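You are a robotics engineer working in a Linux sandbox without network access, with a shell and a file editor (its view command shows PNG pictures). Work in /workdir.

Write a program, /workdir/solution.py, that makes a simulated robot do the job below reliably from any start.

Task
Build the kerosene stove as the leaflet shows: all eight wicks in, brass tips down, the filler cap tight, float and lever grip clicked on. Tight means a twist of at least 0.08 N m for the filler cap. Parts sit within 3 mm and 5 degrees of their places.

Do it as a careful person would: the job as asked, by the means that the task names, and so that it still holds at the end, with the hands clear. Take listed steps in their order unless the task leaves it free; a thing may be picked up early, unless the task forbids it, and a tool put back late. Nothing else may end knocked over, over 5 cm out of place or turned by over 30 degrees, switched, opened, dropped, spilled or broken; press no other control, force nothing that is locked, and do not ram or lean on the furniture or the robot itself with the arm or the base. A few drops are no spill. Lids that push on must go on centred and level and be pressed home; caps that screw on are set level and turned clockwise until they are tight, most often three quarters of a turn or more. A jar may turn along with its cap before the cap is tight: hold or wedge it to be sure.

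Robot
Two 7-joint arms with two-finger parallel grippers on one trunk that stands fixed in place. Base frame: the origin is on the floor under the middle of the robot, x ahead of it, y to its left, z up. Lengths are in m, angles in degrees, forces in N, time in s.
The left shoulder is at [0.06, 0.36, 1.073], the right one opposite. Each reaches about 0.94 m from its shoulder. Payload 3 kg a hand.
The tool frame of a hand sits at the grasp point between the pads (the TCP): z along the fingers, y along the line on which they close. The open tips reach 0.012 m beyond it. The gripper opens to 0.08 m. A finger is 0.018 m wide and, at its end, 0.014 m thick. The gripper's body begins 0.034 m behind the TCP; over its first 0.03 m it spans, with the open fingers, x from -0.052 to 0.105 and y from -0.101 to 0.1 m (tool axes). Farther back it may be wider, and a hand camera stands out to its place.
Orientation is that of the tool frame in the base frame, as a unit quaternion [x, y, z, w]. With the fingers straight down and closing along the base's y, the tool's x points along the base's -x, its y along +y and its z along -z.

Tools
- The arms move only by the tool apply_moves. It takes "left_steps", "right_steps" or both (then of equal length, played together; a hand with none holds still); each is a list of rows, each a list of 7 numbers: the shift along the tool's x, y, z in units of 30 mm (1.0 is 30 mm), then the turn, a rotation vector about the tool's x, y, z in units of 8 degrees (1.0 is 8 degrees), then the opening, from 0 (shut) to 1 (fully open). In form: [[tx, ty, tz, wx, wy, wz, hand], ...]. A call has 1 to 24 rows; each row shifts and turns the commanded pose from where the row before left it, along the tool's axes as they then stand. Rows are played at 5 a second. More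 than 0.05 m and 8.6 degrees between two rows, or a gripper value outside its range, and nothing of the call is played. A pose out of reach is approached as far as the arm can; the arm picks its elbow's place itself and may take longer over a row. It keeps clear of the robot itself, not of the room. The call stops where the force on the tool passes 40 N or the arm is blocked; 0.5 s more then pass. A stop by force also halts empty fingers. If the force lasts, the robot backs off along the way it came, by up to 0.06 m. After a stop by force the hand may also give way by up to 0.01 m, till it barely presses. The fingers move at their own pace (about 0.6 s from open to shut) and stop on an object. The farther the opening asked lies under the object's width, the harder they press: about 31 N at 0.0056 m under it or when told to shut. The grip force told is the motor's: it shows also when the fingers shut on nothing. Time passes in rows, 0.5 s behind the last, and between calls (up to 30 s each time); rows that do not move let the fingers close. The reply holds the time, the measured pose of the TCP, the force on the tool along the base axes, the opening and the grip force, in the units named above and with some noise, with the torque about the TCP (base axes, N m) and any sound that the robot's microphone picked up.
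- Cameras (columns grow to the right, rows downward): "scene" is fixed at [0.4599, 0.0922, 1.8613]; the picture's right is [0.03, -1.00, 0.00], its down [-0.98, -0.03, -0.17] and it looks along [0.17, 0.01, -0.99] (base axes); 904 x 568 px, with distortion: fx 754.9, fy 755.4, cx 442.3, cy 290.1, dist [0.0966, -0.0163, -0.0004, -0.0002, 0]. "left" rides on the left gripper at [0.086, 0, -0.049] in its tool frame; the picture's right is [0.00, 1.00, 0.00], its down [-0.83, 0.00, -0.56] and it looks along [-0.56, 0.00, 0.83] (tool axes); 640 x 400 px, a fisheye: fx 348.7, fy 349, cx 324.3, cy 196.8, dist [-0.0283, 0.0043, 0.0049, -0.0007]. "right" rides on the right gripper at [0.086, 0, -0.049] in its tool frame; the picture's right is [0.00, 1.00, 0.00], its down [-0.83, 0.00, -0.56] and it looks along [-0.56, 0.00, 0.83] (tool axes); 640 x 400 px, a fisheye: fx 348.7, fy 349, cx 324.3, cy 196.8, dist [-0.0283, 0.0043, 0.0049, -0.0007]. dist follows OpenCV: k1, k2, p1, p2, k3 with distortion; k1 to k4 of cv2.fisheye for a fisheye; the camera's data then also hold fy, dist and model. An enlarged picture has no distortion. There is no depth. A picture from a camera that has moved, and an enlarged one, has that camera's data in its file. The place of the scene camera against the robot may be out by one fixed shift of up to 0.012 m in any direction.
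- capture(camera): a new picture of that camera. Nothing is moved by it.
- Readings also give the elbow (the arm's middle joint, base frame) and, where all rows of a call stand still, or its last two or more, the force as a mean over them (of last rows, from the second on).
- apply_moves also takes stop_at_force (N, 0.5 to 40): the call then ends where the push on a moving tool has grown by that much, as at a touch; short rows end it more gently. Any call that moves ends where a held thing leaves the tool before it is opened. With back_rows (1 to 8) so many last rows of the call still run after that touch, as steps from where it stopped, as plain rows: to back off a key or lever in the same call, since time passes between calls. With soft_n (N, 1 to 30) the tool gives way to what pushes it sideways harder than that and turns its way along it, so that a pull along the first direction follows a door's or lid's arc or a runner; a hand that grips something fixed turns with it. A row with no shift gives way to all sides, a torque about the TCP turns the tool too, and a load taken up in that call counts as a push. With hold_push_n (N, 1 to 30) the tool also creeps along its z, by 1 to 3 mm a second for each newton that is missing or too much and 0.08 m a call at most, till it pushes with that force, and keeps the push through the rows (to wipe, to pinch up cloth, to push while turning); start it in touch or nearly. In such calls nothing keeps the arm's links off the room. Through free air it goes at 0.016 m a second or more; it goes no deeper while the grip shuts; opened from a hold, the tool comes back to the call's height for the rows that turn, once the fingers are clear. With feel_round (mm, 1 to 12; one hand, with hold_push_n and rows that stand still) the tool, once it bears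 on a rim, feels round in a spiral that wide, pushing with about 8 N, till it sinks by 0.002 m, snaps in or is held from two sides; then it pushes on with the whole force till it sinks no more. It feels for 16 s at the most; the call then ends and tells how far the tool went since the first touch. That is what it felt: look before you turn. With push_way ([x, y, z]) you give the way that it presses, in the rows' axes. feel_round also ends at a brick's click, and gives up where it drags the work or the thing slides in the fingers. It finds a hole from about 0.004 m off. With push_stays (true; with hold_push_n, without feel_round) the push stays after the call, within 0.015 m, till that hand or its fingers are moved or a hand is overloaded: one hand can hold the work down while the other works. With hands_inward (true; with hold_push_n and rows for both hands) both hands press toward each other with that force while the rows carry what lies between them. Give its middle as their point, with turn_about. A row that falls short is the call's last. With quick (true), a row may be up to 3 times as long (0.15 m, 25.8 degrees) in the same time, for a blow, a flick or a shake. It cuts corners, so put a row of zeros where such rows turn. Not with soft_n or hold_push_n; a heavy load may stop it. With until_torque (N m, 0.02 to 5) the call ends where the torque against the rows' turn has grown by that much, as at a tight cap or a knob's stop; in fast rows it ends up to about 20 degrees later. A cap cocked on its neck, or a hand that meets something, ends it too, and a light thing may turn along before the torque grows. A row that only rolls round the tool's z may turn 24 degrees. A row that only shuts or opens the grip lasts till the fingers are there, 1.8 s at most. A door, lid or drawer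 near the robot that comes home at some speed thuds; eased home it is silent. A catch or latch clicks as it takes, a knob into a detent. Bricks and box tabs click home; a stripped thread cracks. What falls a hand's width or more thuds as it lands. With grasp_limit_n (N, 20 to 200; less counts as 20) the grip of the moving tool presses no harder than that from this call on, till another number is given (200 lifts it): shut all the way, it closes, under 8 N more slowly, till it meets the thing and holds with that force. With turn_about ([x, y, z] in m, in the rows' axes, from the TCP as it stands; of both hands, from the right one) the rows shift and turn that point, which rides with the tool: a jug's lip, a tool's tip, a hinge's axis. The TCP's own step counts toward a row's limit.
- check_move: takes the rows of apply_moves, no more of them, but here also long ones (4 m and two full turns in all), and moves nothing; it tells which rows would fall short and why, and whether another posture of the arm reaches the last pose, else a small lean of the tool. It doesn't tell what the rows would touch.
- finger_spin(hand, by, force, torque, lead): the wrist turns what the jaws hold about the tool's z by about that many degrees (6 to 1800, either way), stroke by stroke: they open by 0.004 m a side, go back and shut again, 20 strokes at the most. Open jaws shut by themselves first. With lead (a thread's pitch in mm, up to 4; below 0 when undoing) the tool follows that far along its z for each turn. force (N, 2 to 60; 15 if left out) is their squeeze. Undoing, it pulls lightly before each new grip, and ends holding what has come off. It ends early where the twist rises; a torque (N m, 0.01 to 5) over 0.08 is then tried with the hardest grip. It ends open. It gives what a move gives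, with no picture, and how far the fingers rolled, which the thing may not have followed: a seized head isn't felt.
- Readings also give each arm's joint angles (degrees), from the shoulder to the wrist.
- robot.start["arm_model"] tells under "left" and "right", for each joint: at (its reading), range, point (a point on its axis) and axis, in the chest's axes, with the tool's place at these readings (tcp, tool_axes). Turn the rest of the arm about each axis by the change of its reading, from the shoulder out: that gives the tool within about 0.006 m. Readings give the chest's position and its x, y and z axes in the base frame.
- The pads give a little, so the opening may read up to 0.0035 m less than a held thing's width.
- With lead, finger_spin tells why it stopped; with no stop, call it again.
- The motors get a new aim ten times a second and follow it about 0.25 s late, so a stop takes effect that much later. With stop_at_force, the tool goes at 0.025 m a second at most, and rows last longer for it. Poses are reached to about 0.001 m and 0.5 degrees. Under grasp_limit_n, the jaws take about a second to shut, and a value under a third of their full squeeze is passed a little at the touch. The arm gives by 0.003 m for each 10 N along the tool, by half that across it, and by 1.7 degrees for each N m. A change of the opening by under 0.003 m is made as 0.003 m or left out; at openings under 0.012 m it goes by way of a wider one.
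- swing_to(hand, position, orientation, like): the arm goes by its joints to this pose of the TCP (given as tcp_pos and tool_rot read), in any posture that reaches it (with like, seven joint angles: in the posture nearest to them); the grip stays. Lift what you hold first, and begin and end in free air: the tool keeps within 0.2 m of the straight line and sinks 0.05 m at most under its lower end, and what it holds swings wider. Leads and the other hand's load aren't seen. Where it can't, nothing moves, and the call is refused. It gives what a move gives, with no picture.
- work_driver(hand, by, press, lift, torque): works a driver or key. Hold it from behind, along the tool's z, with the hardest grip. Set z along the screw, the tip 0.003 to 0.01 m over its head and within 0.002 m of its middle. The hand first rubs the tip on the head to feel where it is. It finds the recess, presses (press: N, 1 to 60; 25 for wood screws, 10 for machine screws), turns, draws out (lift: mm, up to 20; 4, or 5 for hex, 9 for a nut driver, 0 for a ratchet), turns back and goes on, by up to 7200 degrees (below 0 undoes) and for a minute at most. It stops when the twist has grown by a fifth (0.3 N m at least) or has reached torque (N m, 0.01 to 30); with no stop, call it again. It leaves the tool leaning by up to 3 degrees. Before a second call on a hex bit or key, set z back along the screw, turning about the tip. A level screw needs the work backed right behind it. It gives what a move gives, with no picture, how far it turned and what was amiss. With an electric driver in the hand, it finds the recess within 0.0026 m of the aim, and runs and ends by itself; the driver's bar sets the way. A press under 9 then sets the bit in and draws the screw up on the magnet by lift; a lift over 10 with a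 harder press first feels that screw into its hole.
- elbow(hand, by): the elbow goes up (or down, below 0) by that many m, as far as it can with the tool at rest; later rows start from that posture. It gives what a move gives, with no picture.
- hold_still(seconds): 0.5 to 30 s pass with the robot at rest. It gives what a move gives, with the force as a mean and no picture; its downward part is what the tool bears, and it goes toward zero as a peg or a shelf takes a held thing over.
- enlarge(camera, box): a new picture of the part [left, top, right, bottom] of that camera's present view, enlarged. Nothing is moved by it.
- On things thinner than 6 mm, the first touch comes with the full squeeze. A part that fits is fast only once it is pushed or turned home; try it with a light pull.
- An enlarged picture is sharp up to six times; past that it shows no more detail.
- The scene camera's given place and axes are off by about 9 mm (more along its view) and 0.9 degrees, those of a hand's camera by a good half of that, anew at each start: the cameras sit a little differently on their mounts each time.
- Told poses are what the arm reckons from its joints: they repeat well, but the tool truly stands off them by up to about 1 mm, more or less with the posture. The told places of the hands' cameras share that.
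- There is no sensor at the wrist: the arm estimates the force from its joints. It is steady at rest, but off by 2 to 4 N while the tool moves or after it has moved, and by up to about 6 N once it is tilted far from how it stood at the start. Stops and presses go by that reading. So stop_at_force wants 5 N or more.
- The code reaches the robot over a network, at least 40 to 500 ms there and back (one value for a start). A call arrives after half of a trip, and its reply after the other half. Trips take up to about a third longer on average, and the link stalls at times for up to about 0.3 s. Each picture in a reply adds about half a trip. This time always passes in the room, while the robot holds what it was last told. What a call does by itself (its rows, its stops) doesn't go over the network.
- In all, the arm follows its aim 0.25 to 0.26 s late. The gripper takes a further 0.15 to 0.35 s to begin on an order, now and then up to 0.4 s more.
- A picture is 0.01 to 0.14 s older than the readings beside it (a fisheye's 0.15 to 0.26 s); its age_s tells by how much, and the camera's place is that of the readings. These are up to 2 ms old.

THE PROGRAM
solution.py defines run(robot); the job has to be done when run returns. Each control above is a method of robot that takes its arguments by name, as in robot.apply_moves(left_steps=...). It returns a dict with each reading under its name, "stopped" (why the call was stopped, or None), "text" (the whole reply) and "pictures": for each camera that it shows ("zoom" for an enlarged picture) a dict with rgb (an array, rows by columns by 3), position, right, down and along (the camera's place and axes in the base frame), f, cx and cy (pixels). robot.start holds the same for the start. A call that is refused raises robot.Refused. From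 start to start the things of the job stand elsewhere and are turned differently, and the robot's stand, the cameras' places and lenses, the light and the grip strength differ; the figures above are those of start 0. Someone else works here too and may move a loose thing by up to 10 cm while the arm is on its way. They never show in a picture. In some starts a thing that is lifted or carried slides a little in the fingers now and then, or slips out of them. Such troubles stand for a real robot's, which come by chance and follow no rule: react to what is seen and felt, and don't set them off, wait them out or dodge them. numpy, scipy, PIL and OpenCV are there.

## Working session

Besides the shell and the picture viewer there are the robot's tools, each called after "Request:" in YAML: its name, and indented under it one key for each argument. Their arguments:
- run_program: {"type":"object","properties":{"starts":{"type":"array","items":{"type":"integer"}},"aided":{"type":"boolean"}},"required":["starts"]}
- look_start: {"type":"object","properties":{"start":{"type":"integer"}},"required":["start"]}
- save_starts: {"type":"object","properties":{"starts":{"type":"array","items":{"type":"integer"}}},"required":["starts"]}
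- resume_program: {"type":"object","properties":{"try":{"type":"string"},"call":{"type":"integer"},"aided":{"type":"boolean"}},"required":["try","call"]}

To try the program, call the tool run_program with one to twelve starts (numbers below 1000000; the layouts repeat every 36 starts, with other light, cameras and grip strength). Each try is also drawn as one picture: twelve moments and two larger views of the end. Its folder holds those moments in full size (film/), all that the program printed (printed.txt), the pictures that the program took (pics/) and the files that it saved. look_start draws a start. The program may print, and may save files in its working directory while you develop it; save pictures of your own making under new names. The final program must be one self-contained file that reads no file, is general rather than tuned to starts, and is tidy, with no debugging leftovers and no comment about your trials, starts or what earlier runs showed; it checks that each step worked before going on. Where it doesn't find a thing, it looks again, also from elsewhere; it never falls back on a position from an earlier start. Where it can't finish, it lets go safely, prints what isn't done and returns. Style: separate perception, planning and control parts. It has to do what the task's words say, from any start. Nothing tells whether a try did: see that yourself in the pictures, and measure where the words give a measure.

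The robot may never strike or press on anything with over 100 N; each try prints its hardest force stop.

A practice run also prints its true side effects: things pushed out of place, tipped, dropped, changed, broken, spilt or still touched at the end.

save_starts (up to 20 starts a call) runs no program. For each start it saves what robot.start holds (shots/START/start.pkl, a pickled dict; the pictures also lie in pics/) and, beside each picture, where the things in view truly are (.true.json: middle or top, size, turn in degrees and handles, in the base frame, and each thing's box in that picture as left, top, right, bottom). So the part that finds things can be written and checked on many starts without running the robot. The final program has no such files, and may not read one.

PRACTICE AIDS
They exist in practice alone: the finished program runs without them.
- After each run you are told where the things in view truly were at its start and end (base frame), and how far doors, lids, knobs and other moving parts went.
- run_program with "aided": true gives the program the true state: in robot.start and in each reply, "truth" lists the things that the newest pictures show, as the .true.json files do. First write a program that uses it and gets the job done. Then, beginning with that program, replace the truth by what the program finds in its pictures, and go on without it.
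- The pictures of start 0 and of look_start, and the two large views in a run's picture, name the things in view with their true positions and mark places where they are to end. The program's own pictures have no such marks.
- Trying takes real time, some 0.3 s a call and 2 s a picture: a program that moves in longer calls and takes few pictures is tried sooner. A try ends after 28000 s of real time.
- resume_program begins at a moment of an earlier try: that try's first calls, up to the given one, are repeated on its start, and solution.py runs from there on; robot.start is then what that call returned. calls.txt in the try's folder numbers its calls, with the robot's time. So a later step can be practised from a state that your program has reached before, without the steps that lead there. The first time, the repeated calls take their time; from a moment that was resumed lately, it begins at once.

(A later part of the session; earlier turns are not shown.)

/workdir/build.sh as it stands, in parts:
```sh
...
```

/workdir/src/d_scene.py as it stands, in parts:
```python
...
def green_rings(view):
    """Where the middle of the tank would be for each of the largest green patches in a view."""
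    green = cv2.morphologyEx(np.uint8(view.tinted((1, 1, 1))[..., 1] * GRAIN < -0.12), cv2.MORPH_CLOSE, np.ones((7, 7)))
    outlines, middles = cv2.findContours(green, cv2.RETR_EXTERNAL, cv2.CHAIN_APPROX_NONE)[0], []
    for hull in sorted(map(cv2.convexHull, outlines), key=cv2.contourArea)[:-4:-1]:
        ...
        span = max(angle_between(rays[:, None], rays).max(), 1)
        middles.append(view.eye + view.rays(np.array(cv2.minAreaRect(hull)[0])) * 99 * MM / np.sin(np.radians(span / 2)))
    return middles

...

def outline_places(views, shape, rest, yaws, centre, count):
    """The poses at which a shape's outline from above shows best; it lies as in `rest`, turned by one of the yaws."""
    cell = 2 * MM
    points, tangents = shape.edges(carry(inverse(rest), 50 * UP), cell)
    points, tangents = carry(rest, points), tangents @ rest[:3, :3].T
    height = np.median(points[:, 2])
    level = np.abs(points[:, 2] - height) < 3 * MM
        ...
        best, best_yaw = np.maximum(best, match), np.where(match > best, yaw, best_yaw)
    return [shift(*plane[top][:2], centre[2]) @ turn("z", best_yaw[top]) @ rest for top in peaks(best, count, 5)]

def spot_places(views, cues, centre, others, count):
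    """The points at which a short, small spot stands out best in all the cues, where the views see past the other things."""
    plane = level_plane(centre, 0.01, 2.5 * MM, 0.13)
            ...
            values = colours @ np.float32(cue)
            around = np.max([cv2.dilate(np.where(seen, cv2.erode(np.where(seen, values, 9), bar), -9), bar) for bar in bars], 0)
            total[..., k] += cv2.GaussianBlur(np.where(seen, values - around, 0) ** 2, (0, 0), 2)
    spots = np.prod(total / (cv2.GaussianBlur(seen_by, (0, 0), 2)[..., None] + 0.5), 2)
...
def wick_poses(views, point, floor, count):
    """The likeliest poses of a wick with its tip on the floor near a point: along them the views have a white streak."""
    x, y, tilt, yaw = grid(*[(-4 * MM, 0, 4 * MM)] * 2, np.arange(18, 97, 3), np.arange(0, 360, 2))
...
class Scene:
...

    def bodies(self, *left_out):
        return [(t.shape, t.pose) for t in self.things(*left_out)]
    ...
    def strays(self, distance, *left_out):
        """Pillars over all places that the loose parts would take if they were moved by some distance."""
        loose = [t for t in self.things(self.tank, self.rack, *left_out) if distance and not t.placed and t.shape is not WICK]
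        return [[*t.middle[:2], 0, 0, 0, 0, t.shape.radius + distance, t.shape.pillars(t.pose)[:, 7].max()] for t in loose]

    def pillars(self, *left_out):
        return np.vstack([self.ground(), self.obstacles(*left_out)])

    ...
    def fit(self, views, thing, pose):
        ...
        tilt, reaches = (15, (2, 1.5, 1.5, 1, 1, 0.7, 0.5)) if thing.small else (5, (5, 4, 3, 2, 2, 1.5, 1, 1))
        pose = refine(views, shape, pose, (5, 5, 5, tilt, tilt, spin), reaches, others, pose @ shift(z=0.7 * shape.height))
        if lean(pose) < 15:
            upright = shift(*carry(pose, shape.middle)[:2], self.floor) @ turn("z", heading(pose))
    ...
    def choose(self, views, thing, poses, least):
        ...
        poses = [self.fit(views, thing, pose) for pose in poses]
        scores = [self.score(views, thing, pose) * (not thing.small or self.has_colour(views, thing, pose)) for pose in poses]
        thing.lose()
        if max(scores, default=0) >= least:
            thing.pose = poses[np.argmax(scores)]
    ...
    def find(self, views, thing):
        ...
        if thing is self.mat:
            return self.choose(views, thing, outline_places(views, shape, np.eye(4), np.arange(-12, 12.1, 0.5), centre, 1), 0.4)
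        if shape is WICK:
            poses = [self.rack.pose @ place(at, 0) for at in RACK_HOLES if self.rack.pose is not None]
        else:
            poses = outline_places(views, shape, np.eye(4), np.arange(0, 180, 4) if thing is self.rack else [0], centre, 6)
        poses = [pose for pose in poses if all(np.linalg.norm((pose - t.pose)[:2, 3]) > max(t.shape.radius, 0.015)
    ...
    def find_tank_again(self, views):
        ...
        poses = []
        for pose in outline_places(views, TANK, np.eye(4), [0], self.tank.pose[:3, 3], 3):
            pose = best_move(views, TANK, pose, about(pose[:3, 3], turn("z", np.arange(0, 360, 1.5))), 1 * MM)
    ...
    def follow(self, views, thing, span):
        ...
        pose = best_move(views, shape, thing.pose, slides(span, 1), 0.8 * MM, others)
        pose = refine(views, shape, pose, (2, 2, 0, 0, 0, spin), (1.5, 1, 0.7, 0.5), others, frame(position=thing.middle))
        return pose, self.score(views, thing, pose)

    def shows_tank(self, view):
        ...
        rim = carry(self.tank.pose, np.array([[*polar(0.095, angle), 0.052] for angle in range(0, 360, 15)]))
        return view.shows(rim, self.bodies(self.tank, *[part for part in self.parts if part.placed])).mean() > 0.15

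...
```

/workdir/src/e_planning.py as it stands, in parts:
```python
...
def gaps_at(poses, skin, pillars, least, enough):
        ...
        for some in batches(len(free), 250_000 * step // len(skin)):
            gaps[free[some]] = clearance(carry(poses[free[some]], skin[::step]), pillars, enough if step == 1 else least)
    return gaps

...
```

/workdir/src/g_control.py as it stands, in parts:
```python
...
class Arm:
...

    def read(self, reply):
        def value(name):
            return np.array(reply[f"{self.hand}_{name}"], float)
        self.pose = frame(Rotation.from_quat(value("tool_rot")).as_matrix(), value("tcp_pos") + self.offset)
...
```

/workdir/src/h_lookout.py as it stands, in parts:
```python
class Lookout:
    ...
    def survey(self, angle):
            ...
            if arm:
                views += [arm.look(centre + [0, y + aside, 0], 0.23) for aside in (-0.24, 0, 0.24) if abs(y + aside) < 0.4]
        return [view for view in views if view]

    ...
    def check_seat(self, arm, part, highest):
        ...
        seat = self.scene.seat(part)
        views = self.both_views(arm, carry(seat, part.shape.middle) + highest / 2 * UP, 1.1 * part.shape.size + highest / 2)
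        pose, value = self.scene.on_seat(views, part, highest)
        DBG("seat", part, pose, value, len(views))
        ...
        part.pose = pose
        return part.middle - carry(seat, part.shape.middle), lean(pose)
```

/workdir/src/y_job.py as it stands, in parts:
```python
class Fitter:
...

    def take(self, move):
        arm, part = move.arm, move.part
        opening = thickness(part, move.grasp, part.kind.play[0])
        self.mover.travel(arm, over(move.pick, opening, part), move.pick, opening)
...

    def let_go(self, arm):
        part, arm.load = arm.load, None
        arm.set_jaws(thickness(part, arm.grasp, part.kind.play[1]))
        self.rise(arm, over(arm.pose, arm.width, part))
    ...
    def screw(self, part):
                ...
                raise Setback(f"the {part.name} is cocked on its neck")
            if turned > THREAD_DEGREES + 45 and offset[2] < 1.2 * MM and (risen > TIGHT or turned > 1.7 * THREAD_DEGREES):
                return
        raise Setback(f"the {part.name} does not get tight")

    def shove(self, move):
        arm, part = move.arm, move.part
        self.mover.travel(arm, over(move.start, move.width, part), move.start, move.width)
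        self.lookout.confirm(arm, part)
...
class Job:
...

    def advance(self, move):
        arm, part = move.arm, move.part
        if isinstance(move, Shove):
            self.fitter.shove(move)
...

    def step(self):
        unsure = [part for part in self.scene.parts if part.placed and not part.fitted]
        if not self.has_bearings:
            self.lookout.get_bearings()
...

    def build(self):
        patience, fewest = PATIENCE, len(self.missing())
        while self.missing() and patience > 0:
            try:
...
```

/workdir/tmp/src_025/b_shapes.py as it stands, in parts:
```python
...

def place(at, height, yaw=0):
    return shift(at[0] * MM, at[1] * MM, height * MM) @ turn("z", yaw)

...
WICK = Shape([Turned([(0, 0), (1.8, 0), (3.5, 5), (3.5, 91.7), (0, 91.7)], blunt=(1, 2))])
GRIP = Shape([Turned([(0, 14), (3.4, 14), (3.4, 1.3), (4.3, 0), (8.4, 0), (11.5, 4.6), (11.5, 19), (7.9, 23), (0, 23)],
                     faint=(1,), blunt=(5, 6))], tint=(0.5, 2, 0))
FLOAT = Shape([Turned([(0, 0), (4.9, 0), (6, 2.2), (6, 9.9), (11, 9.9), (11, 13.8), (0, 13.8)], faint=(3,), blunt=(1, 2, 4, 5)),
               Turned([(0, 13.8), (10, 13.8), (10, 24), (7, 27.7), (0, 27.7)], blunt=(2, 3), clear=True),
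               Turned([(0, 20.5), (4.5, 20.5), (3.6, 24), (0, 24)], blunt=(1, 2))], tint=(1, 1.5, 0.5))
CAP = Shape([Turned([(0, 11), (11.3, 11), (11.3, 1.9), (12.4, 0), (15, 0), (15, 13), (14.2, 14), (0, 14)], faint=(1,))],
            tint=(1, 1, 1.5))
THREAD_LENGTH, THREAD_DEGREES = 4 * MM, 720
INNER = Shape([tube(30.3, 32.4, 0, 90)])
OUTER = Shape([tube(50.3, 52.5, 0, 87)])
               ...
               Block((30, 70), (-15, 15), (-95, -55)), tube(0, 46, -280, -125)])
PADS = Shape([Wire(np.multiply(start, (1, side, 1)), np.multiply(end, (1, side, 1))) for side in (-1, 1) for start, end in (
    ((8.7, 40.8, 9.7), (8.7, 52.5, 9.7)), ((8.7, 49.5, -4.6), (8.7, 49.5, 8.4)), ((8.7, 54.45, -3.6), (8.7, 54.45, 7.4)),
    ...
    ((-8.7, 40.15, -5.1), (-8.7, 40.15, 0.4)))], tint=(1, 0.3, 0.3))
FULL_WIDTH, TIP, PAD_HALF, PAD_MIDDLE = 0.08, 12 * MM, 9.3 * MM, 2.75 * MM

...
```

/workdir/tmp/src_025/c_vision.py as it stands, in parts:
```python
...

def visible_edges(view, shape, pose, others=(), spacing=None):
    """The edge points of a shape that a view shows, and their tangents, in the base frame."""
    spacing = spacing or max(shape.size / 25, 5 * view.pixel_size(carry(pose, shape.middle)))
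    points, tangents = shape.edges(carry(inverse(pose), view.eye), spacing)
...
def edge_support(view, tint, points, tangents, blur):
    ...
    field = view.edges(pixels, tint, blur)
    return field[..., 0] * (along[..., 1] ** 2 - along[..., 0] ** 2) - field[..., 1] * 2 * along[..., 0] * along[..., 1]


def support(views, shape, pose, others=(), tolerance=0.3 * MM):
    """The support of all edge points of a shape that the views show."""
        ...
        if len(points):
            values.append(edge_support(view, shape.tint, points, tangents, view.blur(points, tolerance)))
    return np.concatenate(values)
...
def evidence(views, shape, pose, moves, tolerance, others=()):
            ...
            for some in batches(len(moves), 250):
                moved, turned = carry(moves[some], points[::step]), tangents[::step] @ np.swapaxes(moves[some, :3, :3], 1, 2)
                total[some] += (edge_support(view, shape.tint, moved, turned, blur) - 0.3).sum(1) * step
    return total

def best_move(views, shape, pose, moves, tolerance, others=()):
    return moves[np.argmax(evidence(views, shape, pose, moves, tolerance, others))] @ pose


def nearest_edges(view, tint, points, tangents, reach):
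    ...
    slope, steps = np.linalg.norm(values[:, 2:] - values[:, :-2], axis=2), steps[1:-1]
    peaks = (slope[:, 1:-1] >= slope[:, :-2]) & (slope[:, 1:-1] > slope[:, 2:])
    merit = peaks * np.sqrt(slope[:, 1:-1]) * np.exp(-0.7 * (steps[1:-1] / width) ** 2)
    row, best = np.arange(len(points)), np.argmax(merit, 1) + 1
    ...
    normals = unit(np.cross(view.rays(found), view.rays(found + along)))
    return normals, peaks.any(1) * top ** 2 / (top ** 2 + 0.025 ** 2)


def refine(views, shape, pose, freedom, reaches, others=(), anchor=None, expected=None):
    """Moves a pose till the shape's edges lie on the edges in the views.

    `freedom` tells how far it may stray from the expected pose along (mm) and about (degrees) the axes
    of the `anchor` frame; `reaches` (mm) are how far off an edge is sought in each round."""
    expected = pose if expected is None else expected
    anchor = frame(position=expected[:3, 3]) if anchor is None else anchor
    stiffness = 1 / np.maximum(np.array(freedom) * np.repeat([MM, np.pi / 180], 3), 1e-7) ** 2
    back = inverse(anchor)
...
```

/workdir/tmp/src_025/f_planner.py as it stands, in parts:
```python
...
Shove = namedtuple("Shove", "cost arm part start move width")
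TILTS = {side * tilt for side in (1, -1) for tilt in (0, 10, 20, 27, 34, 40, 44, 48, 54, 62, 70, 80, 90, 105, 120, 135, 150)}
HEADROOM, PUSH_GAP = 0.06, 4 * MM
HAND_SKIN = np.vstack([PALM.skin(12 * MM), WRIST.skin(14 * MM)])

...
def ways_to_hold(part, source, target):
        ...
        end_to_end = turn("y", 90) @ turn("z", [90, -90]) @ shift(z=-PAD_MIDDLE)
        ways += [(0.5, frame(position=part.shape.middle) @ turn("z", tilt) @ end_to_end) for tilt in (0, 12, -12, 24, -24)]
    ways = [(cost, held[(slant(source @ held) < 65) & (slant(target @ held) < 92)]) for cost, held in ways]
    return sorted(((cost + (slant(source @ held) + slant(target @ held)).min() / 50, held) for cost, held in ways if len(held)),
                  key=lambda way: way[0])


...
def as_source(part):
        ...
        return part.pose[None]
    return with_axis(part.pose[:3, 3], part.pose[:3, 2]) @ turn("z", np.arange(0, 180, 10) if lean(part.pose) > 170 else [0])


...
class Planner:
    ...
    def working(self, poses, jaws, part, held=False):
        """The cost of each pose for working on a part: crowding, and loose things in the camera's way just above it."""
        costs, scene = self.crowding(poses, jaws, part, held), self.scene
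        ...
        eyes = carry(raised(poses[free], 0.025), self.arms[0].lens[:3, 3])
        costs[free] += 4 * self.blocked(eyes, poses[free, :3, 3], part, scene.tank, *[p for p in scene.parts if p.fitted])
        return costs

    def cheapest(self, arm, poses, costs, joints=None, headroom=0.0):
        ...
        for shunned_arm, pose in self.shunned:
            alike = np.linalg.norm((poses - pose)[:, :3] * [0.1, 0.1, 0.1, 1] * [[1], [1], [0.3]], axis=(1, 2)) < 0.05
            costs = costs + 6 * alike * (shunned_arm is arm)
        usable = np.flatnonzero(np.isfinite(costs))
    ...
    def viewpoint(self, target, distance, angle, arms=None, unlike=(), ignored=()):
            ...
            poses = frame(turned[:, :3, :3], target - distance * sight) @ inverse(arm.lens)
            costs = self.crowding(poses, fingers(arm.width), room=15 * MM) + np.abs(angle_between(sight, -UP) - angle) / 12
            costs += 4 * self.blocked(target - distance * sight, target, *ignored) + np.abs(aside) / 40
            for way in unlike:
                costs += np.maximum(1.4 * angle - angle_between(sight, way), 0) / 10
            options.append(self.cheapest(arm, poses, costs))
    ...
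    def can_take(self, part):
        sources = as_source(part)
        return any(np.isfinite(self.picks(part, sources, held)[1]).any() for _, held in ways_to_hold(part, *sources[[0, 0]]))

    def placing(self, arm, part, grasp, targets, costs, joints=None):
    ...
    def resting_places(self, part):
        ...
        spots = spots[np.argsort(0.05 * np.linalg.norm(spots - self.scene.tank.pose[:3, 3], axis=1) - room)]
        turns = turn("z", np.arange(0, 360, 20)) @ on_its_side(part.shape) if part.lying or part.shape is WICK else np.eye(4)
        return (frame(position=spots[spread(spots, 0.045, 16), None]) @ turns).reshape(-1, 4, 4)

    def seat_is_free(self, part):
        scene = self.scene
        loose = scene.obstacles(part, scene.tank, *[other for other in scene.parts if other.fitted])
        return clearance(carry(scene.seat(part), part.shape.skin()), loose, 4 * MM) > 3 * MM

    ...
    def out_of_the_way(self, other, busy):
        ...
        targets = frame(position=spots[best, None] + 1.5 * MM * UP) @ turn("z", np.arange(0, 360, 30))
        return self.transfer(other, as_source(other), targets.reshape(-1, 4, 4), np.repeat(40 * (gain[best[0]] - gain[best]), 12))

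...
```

```bash
cd /workdir && rm -rf tmp/src_026 && cp -r src tmp/src_026 && cat src/a_geometry.py
```

```text
"""Builds the eight-wick kerosene stove with two arms, by the hand cameras and by touch.

The file has five parts: geometry, the shapes of the things, perception, planning and control.
Lengths are in metres unless a name or a note says millimetres. A pose is a 4 x 4 matrix; the
pose of a part has its origin in the middle of the part's foot and its z along the part's axis.
"""
from collections import namedtuple
from contextlib import suppress
from dataclasses import dataclass

import cv2
import numpy as np
from scipy.optimize import least_squares
from scipy.spatial import KDTree
from scipy.spatial.transform import Rotation

MM = 0.001
UP = np.array([0.0, 0.0, 1.0])
HANDS = ("left", "right")


# ======================================================================================
# Geometry
# ======================================================================================

def unit(v):
    return v / np.maximum(np.linalg.norm(v, axis=-1, keepdims=True), 1e-12)


def frame(rotation=np.eye(3), position=(0, 0, 0)):
    """A pose, or a stack of poses, from rotations and positions."""
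    rotation, position = np.asarray(rotation, float), np.asarray(position, float)
    pose = np.zeros(np.broadcast_shapes(rotation.shape[:-2], position.shape[:-1]) + (4, 4))
    pose[..., :3, :3], pose[..., :3, 3], pose[..., 3, 3] = rotation, position, 1
    return pose


def shift(x=0.0, y=0.0, z=0.0):
    return frame(position=np.stack(np.broadcast_arrays(x, y, z), -1))


def turn(axis, degrees):
    """The turn, or a stack of turns, about the axis "x", "y" or "z"."""
    vectors = np.radians(np.asarray(degrees, float))[..., None] * np.eye(3)["xyz".index(axis)]
    return frame(Rotation.from_rotvec(vectors.reshape(-1, 3)).as_matrix().reshape(vectors.shape + (3,)))


def twist(six):
    """The pose for a shift and a rotation vector."""
    six = np.asarray(six, float)
    return frame(Rotation.from_rotvec(six[..., 3:]).as_matrix(), six[..., :3])


def untwist(pose):
    return np.concatenate([pose[..., :3, 3], Rotation.from_matrix(pose[..., :3, :3]).as_rotvec()], -1)


def inverse(pose):
    return np.linalg.inv(pose)


def carry(pose, points):
    """Points given in the frame of a pose (or of a stack of poses), in the frame outside it."""
    points = np.asarray(points, float)
    if points.ndim == 1:
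        return pose[..., :3, :3] @ points + pose[..., :3, 3]
    return points @ np.swapaxes(pose[..., :3, :3], -1, -2) + pose[..., None, :3, 3]


def with_axis(position, axis):
    """A pose with its z along the axis and its y level."""
    axis = unit(np.asarray(axis, float))
    side = np.cross(UP, axis)
    side = unit(side) if np.linalg.norm(side) > 1e-4 else np.array([0.0, 1.0, 0.0])
    return frame(np.stack([np.cross(side, axis), side, axis], 1), position)


def polar(radius, degrees):
    return radius * np.cos(np.radians(degrees)), radius * np.sin(np.radians(degrees))


def direction(tilt, yaw):
    """The unit vector that leans from the vertical by `tilt` toward the heading `yaw`."""
    up, out = polar(1, tilt)
    return np.stack([*polar(out, yaw), up], -1)


def angle_between(a, b):
    return np.degrees(np.arccos(np.clip(np.sum(unit(a) * unit(b), -1), -1, 1)))


def lean(pose):
    """By how many degrees the z of a pose leans from the vertical."""
    return angle_between(pose[..., :3, 2], UP)


def heading(pose):
    return np.degrees(np.arctan2(pose[..., 1, 0], pose[..., 0, 0]))


def wrapped(degrees):
    return (degrees + 180) % 360 - 180


def raised(pose, by):
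    return shift(z=by) @ pose


def hand_down(yaw, tilt):
    """The tool's turn with its camera toward the heading `yaw` and its fingers leaning that way by `tilt`."""
    return turn("z", yaw) @ turn("y", -np.asarray(tilt)) @ turn("x", 180)


def grid(*axes):
    """Every combination of the values, one array for each axis."""
    return [a.ravel() for a in np.meshgrid(*axes, indexing="ij")]


def batches(count, size):
    return [slice(first, first + size) for first in range(0, count, size)]


def spread(points, apart, count):
    """The numbers of the first points that keep apart from one another."""
    chosen = []
    for k, point in enumerate(points):
        if len(chosen) < count and all(np.linalg.norm(point - points[other]) > apart for other in chosen):
            chosen.append(k)
    return np.array(chosen, int)


class Turned:
    """A turned solid: a closed outline of (radius, height) in mm, anticlockwise, about an upright axis.

    The corners named in `faint` make no edge that a camera could rely on, the `blunt` ones only
    where they bound the solid's image."""

    def __init__(self, outline, at=(0, 0), faint=(), blunt=(), clear=False):
        self.corners = np.array(outline, float) * MM
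        self.at = np.array([*at, 0]) * MM
        self.faint, self.blunt, self.clear = faint, blunt, clear
        self.sides = np.roll(self.corners, -1, 0) - self.corners
        self.normals = unit(self.sides[:, ::-1] * [1, -1])
        self.radius = self.corners[:, 0].max()
        self.reach = np.hypot(*self.at[:2]) + self.radius
        self.foot, self.top = self.corners[:, 1].min(), self.corners[:, 1].max()

    def edges(self, eye, spacing):
        """Points and tangents of the rims and flanks that an eye sees if nothing is in between."""
        eye = eye - self.at
        reach, bearing = np.hypot(*eye[:2]), np.arctan2(eye[1], eye[0])
        points, tangents = [np.zeros((0, 3))], [np.zeros((0, 3))]
        for i, (r, z) in enumerate(self.corners):
            if r > 0 and i not in self.faint:
                a = np.linspace(0, 2 * np.pi, int(np.clip(2 * np.pi * r / spacing, 14, 150)), endpoint=False)
                before, after = [n[0] * (reach * np.cos(a - bearing) - r) + n[1] * (eye[2] - z) > 0
                                 for n in (self.normals[i - 1], self.normals[i])]
                convex = self.sides[i - 1] @ self.normals[i] > 0
                a = a[before ^ after if i in self.blunt else before | after if convex else before & after]
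                points.append(np.stack([r * np.cos(a), r * np.sin(a), z + 0 * a], 1))
                tangents.append(np.stack([-np.sin(a), np.cos(a), 0 * a], 1))
            (out, rise), (dr, dz) = self.normals[i], self.sides[i]
            if out > 0.2 and r + dr > 0 and abs(r - rise * (eye[2] - z) / out) < reach:
                spread = np.arccos((r - rise * (eye[2] - z) / out) / reach)
                count = int(np.clip(round(np.hypot(dr, dz) / spacing), 1, 40))
                along = (np.arange(count)[:, None] + 0.5) / count
                for a in (bearing - spread, bearing + spread):
                    line = np.array([dr * np.cos(a), dr * np.sin(a), dz])
                    points.append([r * np.cos(a), r * np.sin(a), z] + along * line)
                    tangents.append(np.tile(unit(line), (count, 1)))
        return np.vstack(points) + self.at, np.vstack(tangents)

    def hides(self, points, eye, slack=0.6 * MM):
        """Which points lie behind this solid as seen from the eye."""
        hidden = np.zeros(len(points), bool)
        if self.clear:
            return hidden
        start, way = points - self.at, unit(eye - points)
        middle = np.array([0, 0, (self.foot + self.top) / 2])
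        near = np.linalg.norm(np.cross(middle - start, way), axis=1) < np.hypot(self.radius, middle[2] - self.foot)
        start, way, far = start[near, None], way[near, None], np.linalg.norm(eye - points[near], axis=1)[:, None]
        (r, z), (dr, dz) = self.corners.T, self.sides.T
        flat = np.abs(dz) < 1e-6
        with np.errstate(divide="ignore", invalid="ignore"):
            t = (z - start[..., 2]) / way[..., 2]
            share = (np.linalg.norm(start[..., :2] + t[..., None] * way[..., :2], axis=-1) - r) / dr
            hit = flat & (t > slack) & (t < far) & (share >= 0) & (share <= 1)
            base, slope = r + dr / dz * (start[..., 2] - z), dr / dz * way[..., 2]
            a = np.sum(way[..., :2] ** 2, -1) - slope ** 2
            b = np.sum(way[..., :2] * start[..., :2], -1) - base * slope
            root = np.sqrt(b ** 2 - a * (np.sum(start[..., :2] ** 2, -1) - base ** 2))
            for t in ((-b - root) / a, (-b + root) / a):
                share = (start[..., 2] + t * way[..., 2] - z) / dz
                hit |= ~flat & (t > slack) & (t < far) & (share >= 0) & (share <= 1)
        hidden[near] = hit.any(1)
        return hidden

    def skin(self, spacing):
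        points = []
        for corner, side in zip(self.corners, self.sides):
            for share in np.linspace(0, 1, int(np.hypot(*side) / spacing) + 1, endpoint=False):
                r, z = corner + share * side
                a = np.linspace(0, 360, int(2 * np.pi * r / spacing) + 6, endpoint=False)
                points.append(np.stack([*polar(r, a), z + 0 * a], 1))
        return np.vstack(points) + self.at

    def pillars(self):
        ends = np.stack([self.corners, self.corners + self.sides], 1)[self.normals[:, 1] > 0.1]
        return [(*self.at[:2], 0, 0, 0, *sorted(e[:, 0]), e[:, 1].max()) for e in ends]


class Block:
    """A box: its ranges in mm along x, y and z, turned by `yaw` about the thing's axis and by `pitch` about its own y."""

    def __init__(self, xs, ys, zs, yaw=0, pitch=0):
        ranges = np.sort(np.array([xs, ys, zs], float)) * MM
        self.pose = turn("z", yaw) @ frame(position=ranges.mean(1)) @ turn("y", pitch)
        self.half = (ranges[:, 1] - ranges[:, 0]) / 2
        self.reach, self.top = np.hypot(*np.abs(ranges[:2]).max(1)), ranges[2, 1]

    def edges(self, eye, spacing):
        eye = carry(inverse(self.pose), eye)
        points, tangents = [np.zeros((0, 3))], [np.zeros((0, 3))]
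        for k, a, b in zip(*grid(range(3), (-1, 1), (-1, 1))):
            i, j = (k + 1) % 3, (k + 2) % 3
            if a * eye[i] > self.half[i] or b * eye[j] > self.half[j]:
                count = int(np.clip(2 * self.half[k] / spacing, 1, 80))
                line = np.zeros((count, 3))
                line[:, i], line[:, j], line[:, k] = a, b, (2 * np.arange(count) + 1) / count - 1
                points.append(line * self.half)
                tangents.append(np.tile(self.pose[:3, k], (count, 1)))
        return carry(self.pose, np.vstack(points)), np.vstack(tangents)

    def hides(self, points, eye, slack=0.6 * MM):
        back = inverse(self.pose)
        start, way = carry(back, points), carry(back, eye) - carry(back, points)
        far = np.linalg.norm(way, axis=1)
        with np.errstate(divide="ignore", invalid="ignore"):
            t = np.stack([(side * self.half - start) / unit(way) for side in (-1, 1)])
        return np.minimum(t.max(0).min(1), far) > np.maximum(t.min(0).max(1), 0) + slack

    def skin(self, spacing):
        cells = np.stack(grid(*[np.linspace(-1, 1, int(2 * h / spacing) + 2) for h in self.half]), 1)
        return carry(self.pose, cells[np.abs(cells).max(1) == 1] * self.half)

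    def pillars(self):
        return [(*self.pose[:2, 3], heading(self.pose), *self.half[:2], 0, 0, self.top)]


class Wire:
    """A straight edge between two points (mm) that hides nothing."""

    def __init__(self, start, end):
        self.ends = np.array([start, end], float) * MM
        self.reach, self.top = np.hypot(*self.ends[:, :2].T).max(), self.ends[:, 2].max()

    def edges(self, eye, spacing):
        line = self.ends[1] - self.ends[0]
        count = int(np.linalg.norm(line) / spacing) + 1
        return self.ends[0] + np.outer((np.arange(count) + 0.5) / count, line), np.tile(unit(line), (count, 1))

    def hides(self, points, eye):
        return np.zeros(len(points), bool)


class Shape:
    """A thing made of solids.

    `tint` weighs brightness, redness and yellowness by how well they show the thing's edges."""

    def __init__(self, solids, tint=(1.0, 1.0, 1.0)):
        self.solids, self.tint = solids, tint
        self.radius = max(s.reach for s in solids)
        self.height = max(s.top for s in solids)
        self.middle = np.array([0, 0, self.height / 2])
        self.size = np.hypot(self.radius, self.height / 2)

    def hides(self, points, eye):
        hidden = np.zeros(len(points), bool)
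        for solid in self.solids:
            hidden |= solid.hides(points, eye)
        return hidden

    def edges(self, eye, spacing):
        points, tangents = (np.vstack(p) for p in zip(*[s.edges(eye, spacing) for s in self.solids]))
        seen = ~self.hides(points, eye)
        return points[seen], tangents[seen]

    def skin(self, spacing=5 * MM):
        """Points all over the thing."""
        return np.vstack([s.skin(spacing) for s in self.solids])

    def pillars(self, pose):
        """The thing as upright pillars that reach down to the floor.

        A pillar is a ring round a rectangle: x, y, heading, half length, half width, the ring's
        inner and outer distance from the rectangle, and its top."""
        if lean(pose) > 10:
            level = turn("z", np.degrees(np.arctan2(pose[1, 2], pose[0, 2])))
            skins = [carry(inverse(level) @ pose, s.skin(self.size / 4)) for s in self.solids]
            return np.array([[*carry(level, (s.min(0) + s.max(0)) / 2)[:2], heading(level),
                              *np.ptp(s, axis=0)[:2] / 2, 0, 0, s[:, 2].max()] for s in skins])
        rows = np.array([row for s in self.solids for row in s.pillars()], float)
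        rows[:, [0, 1, 7]] = carry(pose, rows[:, [0, 1, 7]])
        rows[:, 2] += heading(pose)
        rows[:, 7] += np.sin(np.radians(lean(pose))) * (rows[:, 3] + rows[:, 6])
        return rows
```

```bash
cd /workdir && ./build.sh && awk 'length>120 {print FILENAME": "FNR": "length}' src/[a-y]_*.py | tr '\n' ' '; python - <<'E'
import ast,re,collections
s=open('/workdir/solution.py').read(); t=ast.parse(s)
names=set()
for n in ast.walk(t):
    if isinstance(n,(ast.FunctionDef,ast.ClassDef)): names.add(n.name)
    if isinstance(n,ast.Name) and isinstance(n.ctx,ast.Store): names.add(n.id)
    if isinstance(n,ast.Attribute) and isinstance(n.ctx,ast.Store): names.add(n.attr)
    if isinstance(n,ast.alias): names.add(n.asname or n.name)
print([n for n in names if len(re.findall(r'\b'+n+r'\b',s))<2])
# parameters with defaults never passed
for f in ast.walk(t):
    if isinstance(f,ast.FunctionDef):
        args=[a.arg for a in f.args.args]; used={n.id for n in ast.walk(f) if isinstance(n,ast.Name) and isinstance(n.ctx,ast.Load)}
        un=[a for a in args if a not in used and a!='self']
        st={n.id for n in ast.walk(f) if isinstance(n,ast.Name) and isinstance(n.ctx,ast.Store)}-used-{'_'}
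        if un or st: print(f.name,un,st)
        off=args[:1]==['self']
        for k,a in list(enumerate(args))[len(args)-len(f.args.defaults):]:
            calls=[c for c in ast.walk(t) if isinstance(c,ast.Call) and (getattr(c.func,'id',None)==f.name or getattr(c.func,'attr',None)==f.name)]
            if calls and not any(len(c.args)>k-off or any(w.arg==a for w in c.keywords) or any(isinstance(x,ast.Starred) for x in c.args) for c in calls): print('never passed',f.name,a)
        if not ast.get_docstring(f) and f.end_lineno-f.lineno>6 and f.name!='__init__': print('no doc',f.name)
E
python -c "import pyflakes" ; python -c "import pycodestyle"
```

```text
2159 solution.py
src/a_geometry.py: 213: 122 src/b_shapes.py: 37: 128 src/b_shapes.py: 63: 124 src/b_shapes.py: 64: 121 src/c_vision.py: 135: 125 src/d_scene.py: 21: 121 src/d_scene.py: 114: 125 src/d_scene.py: 126: 128 src/d_scene.py: 133: 121 src/d_scene.py: 253: 126 src/d_scene.py: 254: 123 src/d_scene.py: 272: 123 src/d_scene.py: 291: 126 src/d_scene.py: 302: 128 src/d_scene.py: 306: 123 src/d_scene.py: 337: 122 src/e_planning.py: 86: 121 src/f_planner.py: 6: 125 src/f_planner.py: 36: 123 src/f_planner.py: 38: 128 src/f_planner.py: 82: 125 src/f_planner.py: 130: 122 src/f_planner.py: 163: 123 src/f_planner.py: 184: 125 src/f_planner.py: 225: 125 src/f_planner.py: 269: 130 src/f_planner.py: 336: 125 src/f_planner.py: 346: 126 src/h_lookout.py: 73: 123 src/h_lookout.py: 201: 124 src/y_job.py: 162: 122 []
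never passed place yaw
never passed visible_edges spacing
never passed support tolerance
never passed refine expected
never passed hides slack
no doc skin
no doc edges
never passed hides slack
edges ['eye'] set()
hides ['eye'] set()
no doc read
no doc take
no doc shove
no doc advance
no doc step
no doc buildTraceback (most recent call last):
  File "<string>", line 1, in <module>
    import pyflakes
ModuleNotFoundError: No module named 'pyflakes'
Traceback (most recent call last):
  File "<string>", line 1, in <module>
    import pycodestyle
ModuleNotFoundError: No module named 'pycodestyle'
```

```bash
cd /workdir && cat > tmp/e.py <<'E'
from ed import *
# geometry
sub('a','''    """A box: its ranges in mm along x, y and z, turned by `yaw` about the thing's axis and by `pitch` about its own y."""''',
'''    """A box by its ranges in mm along x, y and z, turned by `yaw` about the thing's axis and `pitch` about its y."""''')
sub('a','''HANDS = ("left", "right")
''','''HANDS = ("left", "right")
SLACK = 0.6 * MM        # a point on a solid's face is not hidden by so little of it
''')
sub('a','''    def hides(self, points, eye, slack=0.6 * MM):
        """Which''','''    def hides(self, points, eye):
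        """Which''')
sub('a','hit = flat & (t > slack)','hit = flat & (t > SLACK)')
sub('a','hit |= ~flat & (t > slack)','hit |= ~flat & (t > SLACK)')
sub('a','def hides(self, points, eye, slack=0.6 * MM):','def hides(self, points, eye):')
sub('a','max(1), 0) + slack','max(1), 0) + SLACK')
sub('a','''                spread = np.arccos(''','''                flank = np.arccos(''')
sub('a','(bearing - spread, bearing + spread)','(bearing - flank, bearing + flank)')
sub('a','''    def skin(self, spacing):
        points = []
''','''    def skin(self, spacing):
        """Points all over the solid."""
        points = []
''')
sub('a','''    def pillars(self):
        ends =''','''    def pillars(self):
        """A pillar (see Shape.pillars) under each side that faces up."""
        ends =''')
sub('a','''    def edges(self, eye, spacing):
        eye = carry(inverse''','''    def edges(self, eye, spacing):
        """Points and tangents of the edges of those faces that are turned toward an eye."""
        eye = carry(inverse''')
# shapes
sub('b','''def place(at, height, yaw=0):
    return shift(at[0] * MM, at[1] * MM, height * MM) @ turn("z", yaw)''','''def place(at, height):
    return shift(at[0] * MM, at[1] * MM, height * MM)''')
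between('b','GRIP = Shape(','THREAD_LENGTH,','''GRIP = Shape([Turned([(0, 14), (3.4, 14), (3.4, 1.3), (4.3, 0), (8.4, 0), (11.5, 4.6), (11.5, 19), (7.9, 23), (0, 23)],
                     faint=(1,), blunt=(5, 6))], tint=(0.5, 2, 0))
FLOAT = Shape([Turned([(0, 0), (4.9, 0), (6, 2.2), (6, 9.9), (11, 9.9), (11, 13.8), (0, 13.8)],
                      faint=(3,), blunt=(1, 2, 4, 5)),
               Turned([(0, 13.8), (10, 13.8), (10, 24), (7, 27.7), (0, 27.7)], blunt=(2, 3), clear=True),
               Turned([(0, 20.5), (4.5, 20.5), (3.6, 24), (0, 24)], blunt=(1, 2))], tint=(1, 1.5, 0.5))
CAP = Shape([Turned([(0, 11), (11.3, 11), (11.3, 1.9), (12.4, 0), (15, 0), (15, 13), (14.2, 14), (0, 14)],
                    faint=(1,))], tint=(1, 1, 1.5))
''')
between('b','PADS = Shape(','FULL_WIDTH, TIP','''PAD_EDGES = [((8.7, 40.8, 9.7), (8.7, 52.5, 9.7)), ((8.7, 49.5, -4.6), (8.7, 49.5, 8.4)),
             ((8.7, 54.45, -3.6), (8.7, 54.45, 7.4)), ((8.7, 41, -5.4), (8.7, 47.5, -5.4)),
             ((-8.7, 40.8, -5.6), (-8.7, 47.5, -5.6)), ((-8, 48.4, -5.6), (7, 48.4, -5.6)),
             ((-8.7, 40.15, -5.1), (-8.7, 40.15, 0.4))]
PADS = Shape([Wire(*np.multiply(ends, (1, side, 1))) for side in (-1, 1) for ends in PAD_EDGES], tint=(1, 0.3, 0.3))
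''')
# vision
sub('c','''def visible_edges(view, shape, pose, others=(), spacing=None):''','''def visible_edges(view, shape, pose, others=()):''')
sub('c','spacing = spacing or max(','spacing = max(')
sub('c','def support(views, shape, pose, others=(), tolerance=0.3 * MM):','def support(views, shape, pose, others=()):')
sub('c','''            values.append(edge_support(view, shape.tint, points, tangents, view.blur(points, tolerance)))''','''            values.append(edge_support(view, shape.tint, points, tangents, view.blur(points, 0.3 * MM)))''')
sub('c','''    return field[..., 0] * (along[..., 1] ** 2 - along[..., 0] ** 2) - field[..., 1] * 2 * along[..., 0] * along[..., 1]
''','''    dx, dy = along[..., 0], along[..., 1]
    return field[..., 0] * (dy ** 2 - dx ** 2) - field[..., 1] * 2 * dx * dy
''')
sub('c','''                moved, turned = carry(moves[some], points[::step]), tangents[::step] @ np.swapaxes(moves[some, :3, :3], 1, 2)
''','''                moved = carry(moves[some], points[::step])
                turned = tangents[::step] @ np.swapaxes(moves[some, :3, :3], 1, 2)
''')
sub('c','others=(), anchor=None, expected=None):','others=(), anchor=None):')
sub('c','''    `freedom` tells how far it may stray from the expected pose along (mm) and about (degrees) the axes
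    of the `anchor` frame; `reaches` (mm) are how far off an edge is sought in each round."""
    expected = pose if expected is None else expected
    anchor = frame(position=expected[:3, 3]) if anchor is None else anchor
''','''    `freedom` tells how far it may stray along (mm) and about (degrees) the axes of the `anchor` frame;
    `reaches` (mm) are how far off an edge is sought in each round."""
    expected, anchor = pose, frame(position=pose[:3, 3]) if anchor is None else anchor
''')
sub('c','''    peaks = (slope[:, 1:-1] >= slope[:, :-2]) & (slope[:, 1:-1] > slope[:, 2:])
    merit = peaks *''','''    crests = (slope[:, 1:-1] >= slope[:, :-2]) & (slope[:, 1:-1] > slope[:, 2:])
    merit = crests *''')
sub('c','return normals, peaks.any(1)','return normals, crests.any(1)')
sub('c','''def best_move(views, shape, pose, moves, tolerance, others=()):
''','''def best_move(views, shape, pose, moves, tolerance, others=()):
    """The pose after the one of the moves for which most speaks."""
''')
# scene
sub('d','''    green = cv2.morphologyEx(np.uint8(view.tinted((1, 1, 1))[..., 1] * GRAIN < -0.12), cv2.MORPH_CLOSE, np.ones((7, 7)))
''','''    redness = view.tinted((1, 1, 1))[..., 1] * GRAIN
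    green = cv2.morphologyEx(np.uint8(redness < -0.12), cv2.MORPH_CLOSE, np.ones((7, 7)))
''')
sub('d','''        middles.append(view.eye + view.rays(np.array(cv2.minAreaRect(hull)[0])) * 99 * MM / np.sin(np.radians(span / 2)))
''','''        distance = TANK.solids[0].radius / np.sin(np.radians(span / 2))
        middles.append(view.eye + distance * view.rays(np.array(cv2.minAreaRect(hull)[0])))
''')
sub('d','''def outline_places(views, shape, rest, yaws, centre, count):
    """The poses at which a shape's outline from above shows best; it lies as in `rest`, turned by one of the yaws."""
    cell = 2 * MM
    points, tangents = shape.edges(carry(inverse(rest), 50 * UP), cell)
    points, tangents = carry(rest, points), tangents @ rest[:3, :3].T
''','''def outline_places(views, shape, yaws, centre, count):
    """The upright poses, turned by one of the yaws, at which a shape's outline from above shows best."""
    cell = 2 * MM
    points, tangents = shape.edges(50 * UP, cell)
''')
sub('d','turn("z", best_yaw[top]) @ rest for','turn("z", best_yaw[top]) for')
sub('d','''    """The points at which a short, small spot stands out best in all the cues, where the views see past the other things."""''',
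'''    """The points at which a small spot stands out best in all the cues, where the views see past the others."""''')
sub('d','''            around = np.max([cv2.dilate(np.where(seen, cv2.erode(np.where(seen, values, 9), bar), -9), bar) for bar in bars], 0)
''','''            lows = [np.where(seen, cv2.erode(np.where(seen, values, 9), bar), -9) for bar in bars]
            around = np.max([cv2.dilate(low, bar) for low, bar in zip(lows, bars)], 0)
''')
sub('d','''    """The likeliest poses of a wick with its tip on the floor near a point: along them the views have a white streak."""''',
'''    """The likeliest poses of a wick with its tip on the floor near a point, by its white streak in the views."""''')
sub('d','''        loose = [t for t in self.things(self.tank, self.rack, *left_out) if distance and not t.placed and t.shape is not WICK]
        return [[*t.middle[:2], 0, 0, 0, 0, t.shape.radius + distance, t.shape.pillars(t.pose)[:, 7].max()] for t in loose]
''','''        return [[*t.middle[:2], 0, 0, 0, 0, t.shape.radius + distance, t.shape.pillars(t.pose)[:, 7].max()]
                for t in self.things(self.tank, self.rack, *left_out)
                if distance and not t.placed and t.shape is not WICK]
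''')
sub('d','''        pose = refine(views, shape, pose, (5, 5, 5, tilt, tilt, spin), reaches, others, pose @ shift(z=0.7 * shape.height))
''','''        anchor = pose @ shift(z=0.7 * shape.height)
        pose = refine(views, shape, pose, (5, 5, 5, tilt, tilt, spin), reaches, others, anchor)
''')
sub('d','''        scores = [self.score(views, thing, pose) * (not thing.small or self.has_colour(views, thing, pose)) for pose in poses]
''','''        scores = [self.score(views, thing, pose) * (not thing.small or self.has_colour(views, thing, pose))
                  for pose in poses]
''')
sub('d','''            return self.choose(views, thing, outline_places(views, shape, np.eye(4), np.arange(-12, 12.1, 0.5), centre, 1), 0.4)
''','''            return self.choose(views, thing, outline_places(views, shape, np.arange(-12, 12.1, 0.5), centre, 1), 0.4)
''')
sub('d','outline_places(views, shape, np.eye(4), np.arange(0, 180, 4)','outline_places(views, shape, np.arange(0, 180, 4)')
sub('d','outline_places(views, TANK, np.eye(4), [0]','outline_places(views, TANK, [0]')
sub('d','''        pose = refine(views, shape, pose, (2, 2, 0, 0, 0, spin), (1.5, 1, 0.7, 0.5), others, frame(position=thing.middle))
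''','''        anchor = frame(position=thing.middle)
        pose = refine(views, shape, pose, (2, 2, 0, 0, 0, spin), (1.5, 1, 0.7, 0.5), others, anchor)
''')
# planning
sub('e','''            gaps[free[some]] = clearance(carry(poses[free[some]], skin[::step]), pillars, enough if step == 1 else least)
''','''            points = carry(poses[free[some]], skin[::step])
            gaps[free[some]] = clearance(points, pillars, enough if step == 1 else least)
''')
sub('f','''TILTS = {side * tilt for side in (1, -1) for tilt in (0, 10, 20, 27, 34, 40, 44, 48, 54, 62, 70, 80, 90, 105, 120, 135, 150)}
''','''TILTS = {side * tilt for side in (1, -1)
         for tilt in (0, 10, 20, 27, 34, 40, 44, 48, 54, 62, 70, 80, 90, 105, 120, 135, 150)}
''')
sub('f','''        ways += [(0.5, frame(position=part.shape.middle) @ turn("z", tilt) @ end_to_end) for tilt in (0, 12, -12, 24, -24)]
''','''        ways += [(0.5, frame(position=part.shape.middle) @ turn("z", tilt) @ end_to_end)
                 for tilt in (0, 12, -12, 24, -24)]
''')
sub('f','''    return sorted(((cost + (slant(source @ held) + slant(target @ held)).min() / 50, held) for cost, held in ways if len(held)),
                  key=lambda way: way[0])
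''','''    ways = [(cost + (slant(source @ held) + slant(target @ held)).min() / 50, held) for cost, held in ways if len(held)]
    return sorted(ways, key=lambda way: way[0])
''')
sub('f','''    return with_axis(part.pose[:3, 3], part.pose[:3, 2]) @ turn("z", np.arange(0, 180, 10) if lean(part.pose) > 170 else [0])
''','''    spins = np.arange(0, 180, 10) if lean(part.pose) > 170 else [0]
    return with_axis(part.pose[:3, 3], part.pose[:3, 2]) @ turn("z", spins)
''')
sub('f','''        """The cost of each pose for working on a part: crowding, and loose things in the camera's way just above it."""''',
'''        """The cost of each pose for working on a part: crowding, and loose things in the camera's way."""''')
sub('f','''        costs[free] += 4 * self.blocked(eyes, poses[free, :3, 3], part, scene.tank, *[p for p in scene.parts if p.fitted])
''','''        costs[free] += 4 * self.blocked(eyes, poses[free, :3, 3], part, *scene.stove())
''')
sub('f','''        loose = scene.obstacles(part, scene.tank, *[other for other in scene.parts if other.fitted])
''','''        loose = scene.obstacles(part, *scene.stove())
''')
sub('d','''    def bodies(self, *left_out):''','''    def stove(self):
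        """The tank and the parts that are on their seats."""
        return [self.tank, *[part for part in self.parts if part.placed]]

    def bodies(self, *left_out):''')
sub('d','''view.shows(rim, self.bodies(self.tank, *[part for part in self.parts if part.placed])).mean()''','''view.shows(rim, self.bodies(*self.stove())).mean()''')
sub('f','''            alike = np.linalg.norm((poses - pose)[:, :3] * [0.1, 0.1, 0.1, 1] * [[1], [1], [0.3]], axis=(1, 2)) < 0.05
''','''            alike = np.linalg.norm((poses - pose)[:, :3] * np.outer((1, 1, 0.3), (0.1, 0.1, 0.1, 1)), axis=(1, 2)) < 0.05
''') if 0 else None
sub('f','''            costs = self.crowding(poses, fingers(arm.width), room=15 * MM) + np.abs(angle_between(sight, -UP) - angle) / 12
            costs += 4 * self.blocked(target - distance * sight, target, *ignored) + np.abs(aside) / 40
''','''            costs = self.crowding(poses, fingers(arm.width), room=15 * MM)
            costs += np.abs(angle_between(sight, -UP) - angle) / 12 + np.abs(aside) / 40
            costs += 4 * self.blocked(target - distance * sight, target, *ignored)
''')
sub('f','''        sources = as_source(part)
        return any(np.isfinite(self.picks(part, sources, held)[1]).any() for _, held in ways_to_hold(part, *sources[[0, 0]]))
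''','''        """Whether there is room for a hand to take a part in any way."""
        sources = as_source(part)
        return any(np.isfinite(self.picks(part, sources, held)[1]).any()
                   for _, held in ways_to_hold(part, sources[0], sources[0]))
''')
sub('f','''        turns = turn("z", np.arange(0, 360, 20)) @ on_its_side(part.shape) if part.lying or part.shape is WICK else np.eye(4)
''','''        lies = part.lying or part.shape is WICK
        turns = turn("z", np.arange(0, 360, 20)) @ on_its_side(part.shape) if lies else np.eye(4)
''')
sub('f','''        return self.transfer(other, as_source(other), targets.reshape(-1, 4, 4), np.repeat(40 * (gain[best[0]] - gain[best]), 12))
''','''        costs = np.repeat(40 * (gain[best[0]] - gain[best]), 12)
        return self.transfer(other, as_source(other), targets.reshape(-1, 4, 4), costs)
''')
sub('f','''        """The longest clockwise turn for which a hand can hold a part on its seat: the pose to begin in, and the degrees."""''',
'''        """The longest clockwise turn that a hand can give a part on its seat: where to begin, and the degrees."""''')
sub('f','''                option = self.cheapest(arm, poses, np.where(arcs >= 20, abs(tilt) / 5 - arcs / 10, np.inf), headroom=HEADROOM)
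''','''                costs = np.where(arcs >= 20, abs(tilt) / 5 - arcs / 10, np.inf)
                option = self.cheapest(arm, poses, costs, headroom=HEADROOM)
''')
# control
sub('g','''    def read(self, reply):
''','''    def read(self, reply):
        """Takes over the readings in a reply, and checks the hold on the load by them."""
''')
sub('h','''                views += [arm.look(centre + [0, y + aside, 0], 0.23) for aside in (-0.24, 0, 0.24) if abs(y + aside) < 0.4]
''','''                views += [arm.look(centre + [0, aim, 0], 0.23) for aim in (y - 0.24, y, y + 0.24) if abs(aim) < 0.4]
''')
sub('h','''        views = self.both_views(arm, carry(seat, part.shape.middle) + highest / 2 * UP, 1.1 * part.shape.size + highest / 2)
''','''        middle = carry(seat, part.shape.middle)
        views = self.both_views(arm, middle + highest / 2 * UP, 1.1 * part.shape.size + highest / 2)
''')
sub('h','return part.middle - carry(seat, part.shape.middle), lean(pose)','return part.middle - middle, lean(pose)')
sub('y','''            if turned > THREAD_DEGREES + 45 and offset[2] < 1.2 * MM and (risen > TIGHT or turned > 1.7 * THREAD_DEGREES):
''','''            down = turned > THREAD_DEGREES + 45 and offset[2] < 1.2 * MM
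            if down and (risen > TIGHT or turned > 1.7 * THREAD_DEGREES):
''')
sub('y','''    def take(self, move):
''','''    def take(self, move):
        """Checks from above where a part lies, grips it and lifts it."""
''')
sub('y','''    def shove(self, move):
''','''    def shove(self, move):
        """Pushes a part along the mat with a fingertip."""
''')
sub('y','''    def advance(self, move):
''','''    def advance(self, move):
        """Carries out a move and checks what came of it; a part that cannot be set down is put back."""
''')
sub('y','''    def step(self):
''','''    def step(self):
        """Does the next thing that the job needs."""
''')
sub('y','''    def build(self):
''','''    def build(self):
        """Works till all parts are fitted or it gets no further, then takes the hands away and says how it went."""
''')
sub('y','''    def let_go(self, arm):
''','''    def let_go(self, arm):
        """Opens the fingers a little and takes them up off the part."""
''')
E
python < tmp/e.py && ./build.sh && awk 'length>120 {print FILENAME": "FNR": "$0}' src/[a-y]_*.py
```

```text
2196 solution.py
```

```bash
cd /workdir && cat > tmp/q.py <<'E'
from rep import *
R=Run('026_start214'); R.at(873); S=R.scene; P=R.planner; arm=R.arms[1]; part=arm.load
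print(part.name, six(arm.grasp), six(arm.pose))
targets,costs=seatings(part,S.seat(part))
poses=targets@arm.grasp; jaws=jaws_round(part,arm.grasp,part.kind.play[1])
w=P.working(poses,jaws,part,held=True)
for k in np.argsort(np.linalg.norm((poses-arm.pose)[:,:3,:3],axis=(1,2)))[:16]:
    a,s=arm.kinematics.solve(poses[k][None])
    print(round(heading(poses[k])),poses[k][:3,3]*1e3,costs[k],w[k].round(2),s.round(2),a.round(), [gaps_at(poses[k][None],jaws.skin(4*MM),S.obstacles(part),0,0.01)*1e3])
E
python < tmp/q.py
```

```text
outer sleeve [9.1, -50.8, 94.8, 15.3, -179.1, -2.1] [714.5, -73.6, 954.0, 47.9, 173.5, -0.2]
149 [713.98 -73.71 912.9 ] 0.0 inf [0.] [[23. 38.  0. 87.  1. 54. 53.]] [array([0.95])]
149 [713.98 -73.71 914.9 ] 0.5 inf [0.] [[23. 38.  0. 87.  1. 54. 53.]] [array([0.95])]
149 [713.98 -73.71 916.9 ] 1.0 inf [0.] [[23. 38.  0. 87.  1. 54. 53.]] [array([0.95])]
149 [713.98 -73.71 919.9 ] 1.5 inf [0.] [[23. 38.  0. 87.  1. 55. 53.]] [array([0.95])]
149 [713.98 -73.71 923.9 ] 2.0 inf [0.] [[23. 37.  0. 87.  1. 55. 53.]] [array([0.95])]
139 [706.64 -68.51 916.9 ] 1.0 inf [0.] [[24. 37. -0. 88.  1. 54. 64.]] [array([1.])]
139 [706.64 -68.51 914.9 ] 0.5 inf [0.] [[24. 37. -0. 88.  1. 53. 64.]] [array([1.])]
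139 [706.64 -68.51 912.9 ] 0.0 inf [0.] [[24. 37. -0. 88.  1. 53. 64.]] [array([1.])]
139 [706.64 -68.51 919.9 ] 1.5 inf [0.] [[24. 37. -0. 88.  1. 54. 64.]] [array([1.])]
139 [706.64 -68.51 923.9 ] 2.0 inf [0.] [[24. 36. -0. 88.  1. 54. 64.]] [array([1.])]
159 [722.11 -77.56 923.9 ] 2.0 inf [0.] [[23. 39. -0. 84.  1. 56. 43.]] [array([0.9])]
159 [722.11 -77.56 919.9 ] 1.5 inf [0.] [[23. 39. -0. 84.  1. 56. 43.]] [array([0.9])]
159 [722.11 -77.56 916.9 ] 1.0 inf [0.] [[23. 39. -0. 85.  1. 56. 43.]] [array([0.9])]
159 [722.11 -77.56 914.9 ] 0.5 inf [0.] [[23. 39. -0. 85.  1. 55. 43.]] [array([0.9])]
159 [722.11 -77.56 912.9 ] 0.0 inf [0.] [[23. 39. -0. 85.  1. 55. 43.]] [array([0.9])]
129 [700.31 -62.12 916.9 ] 1.0 1.48 [0.] [[25. 36.  0. 89.  1. 53. 75.]] [array([1.06])]
```

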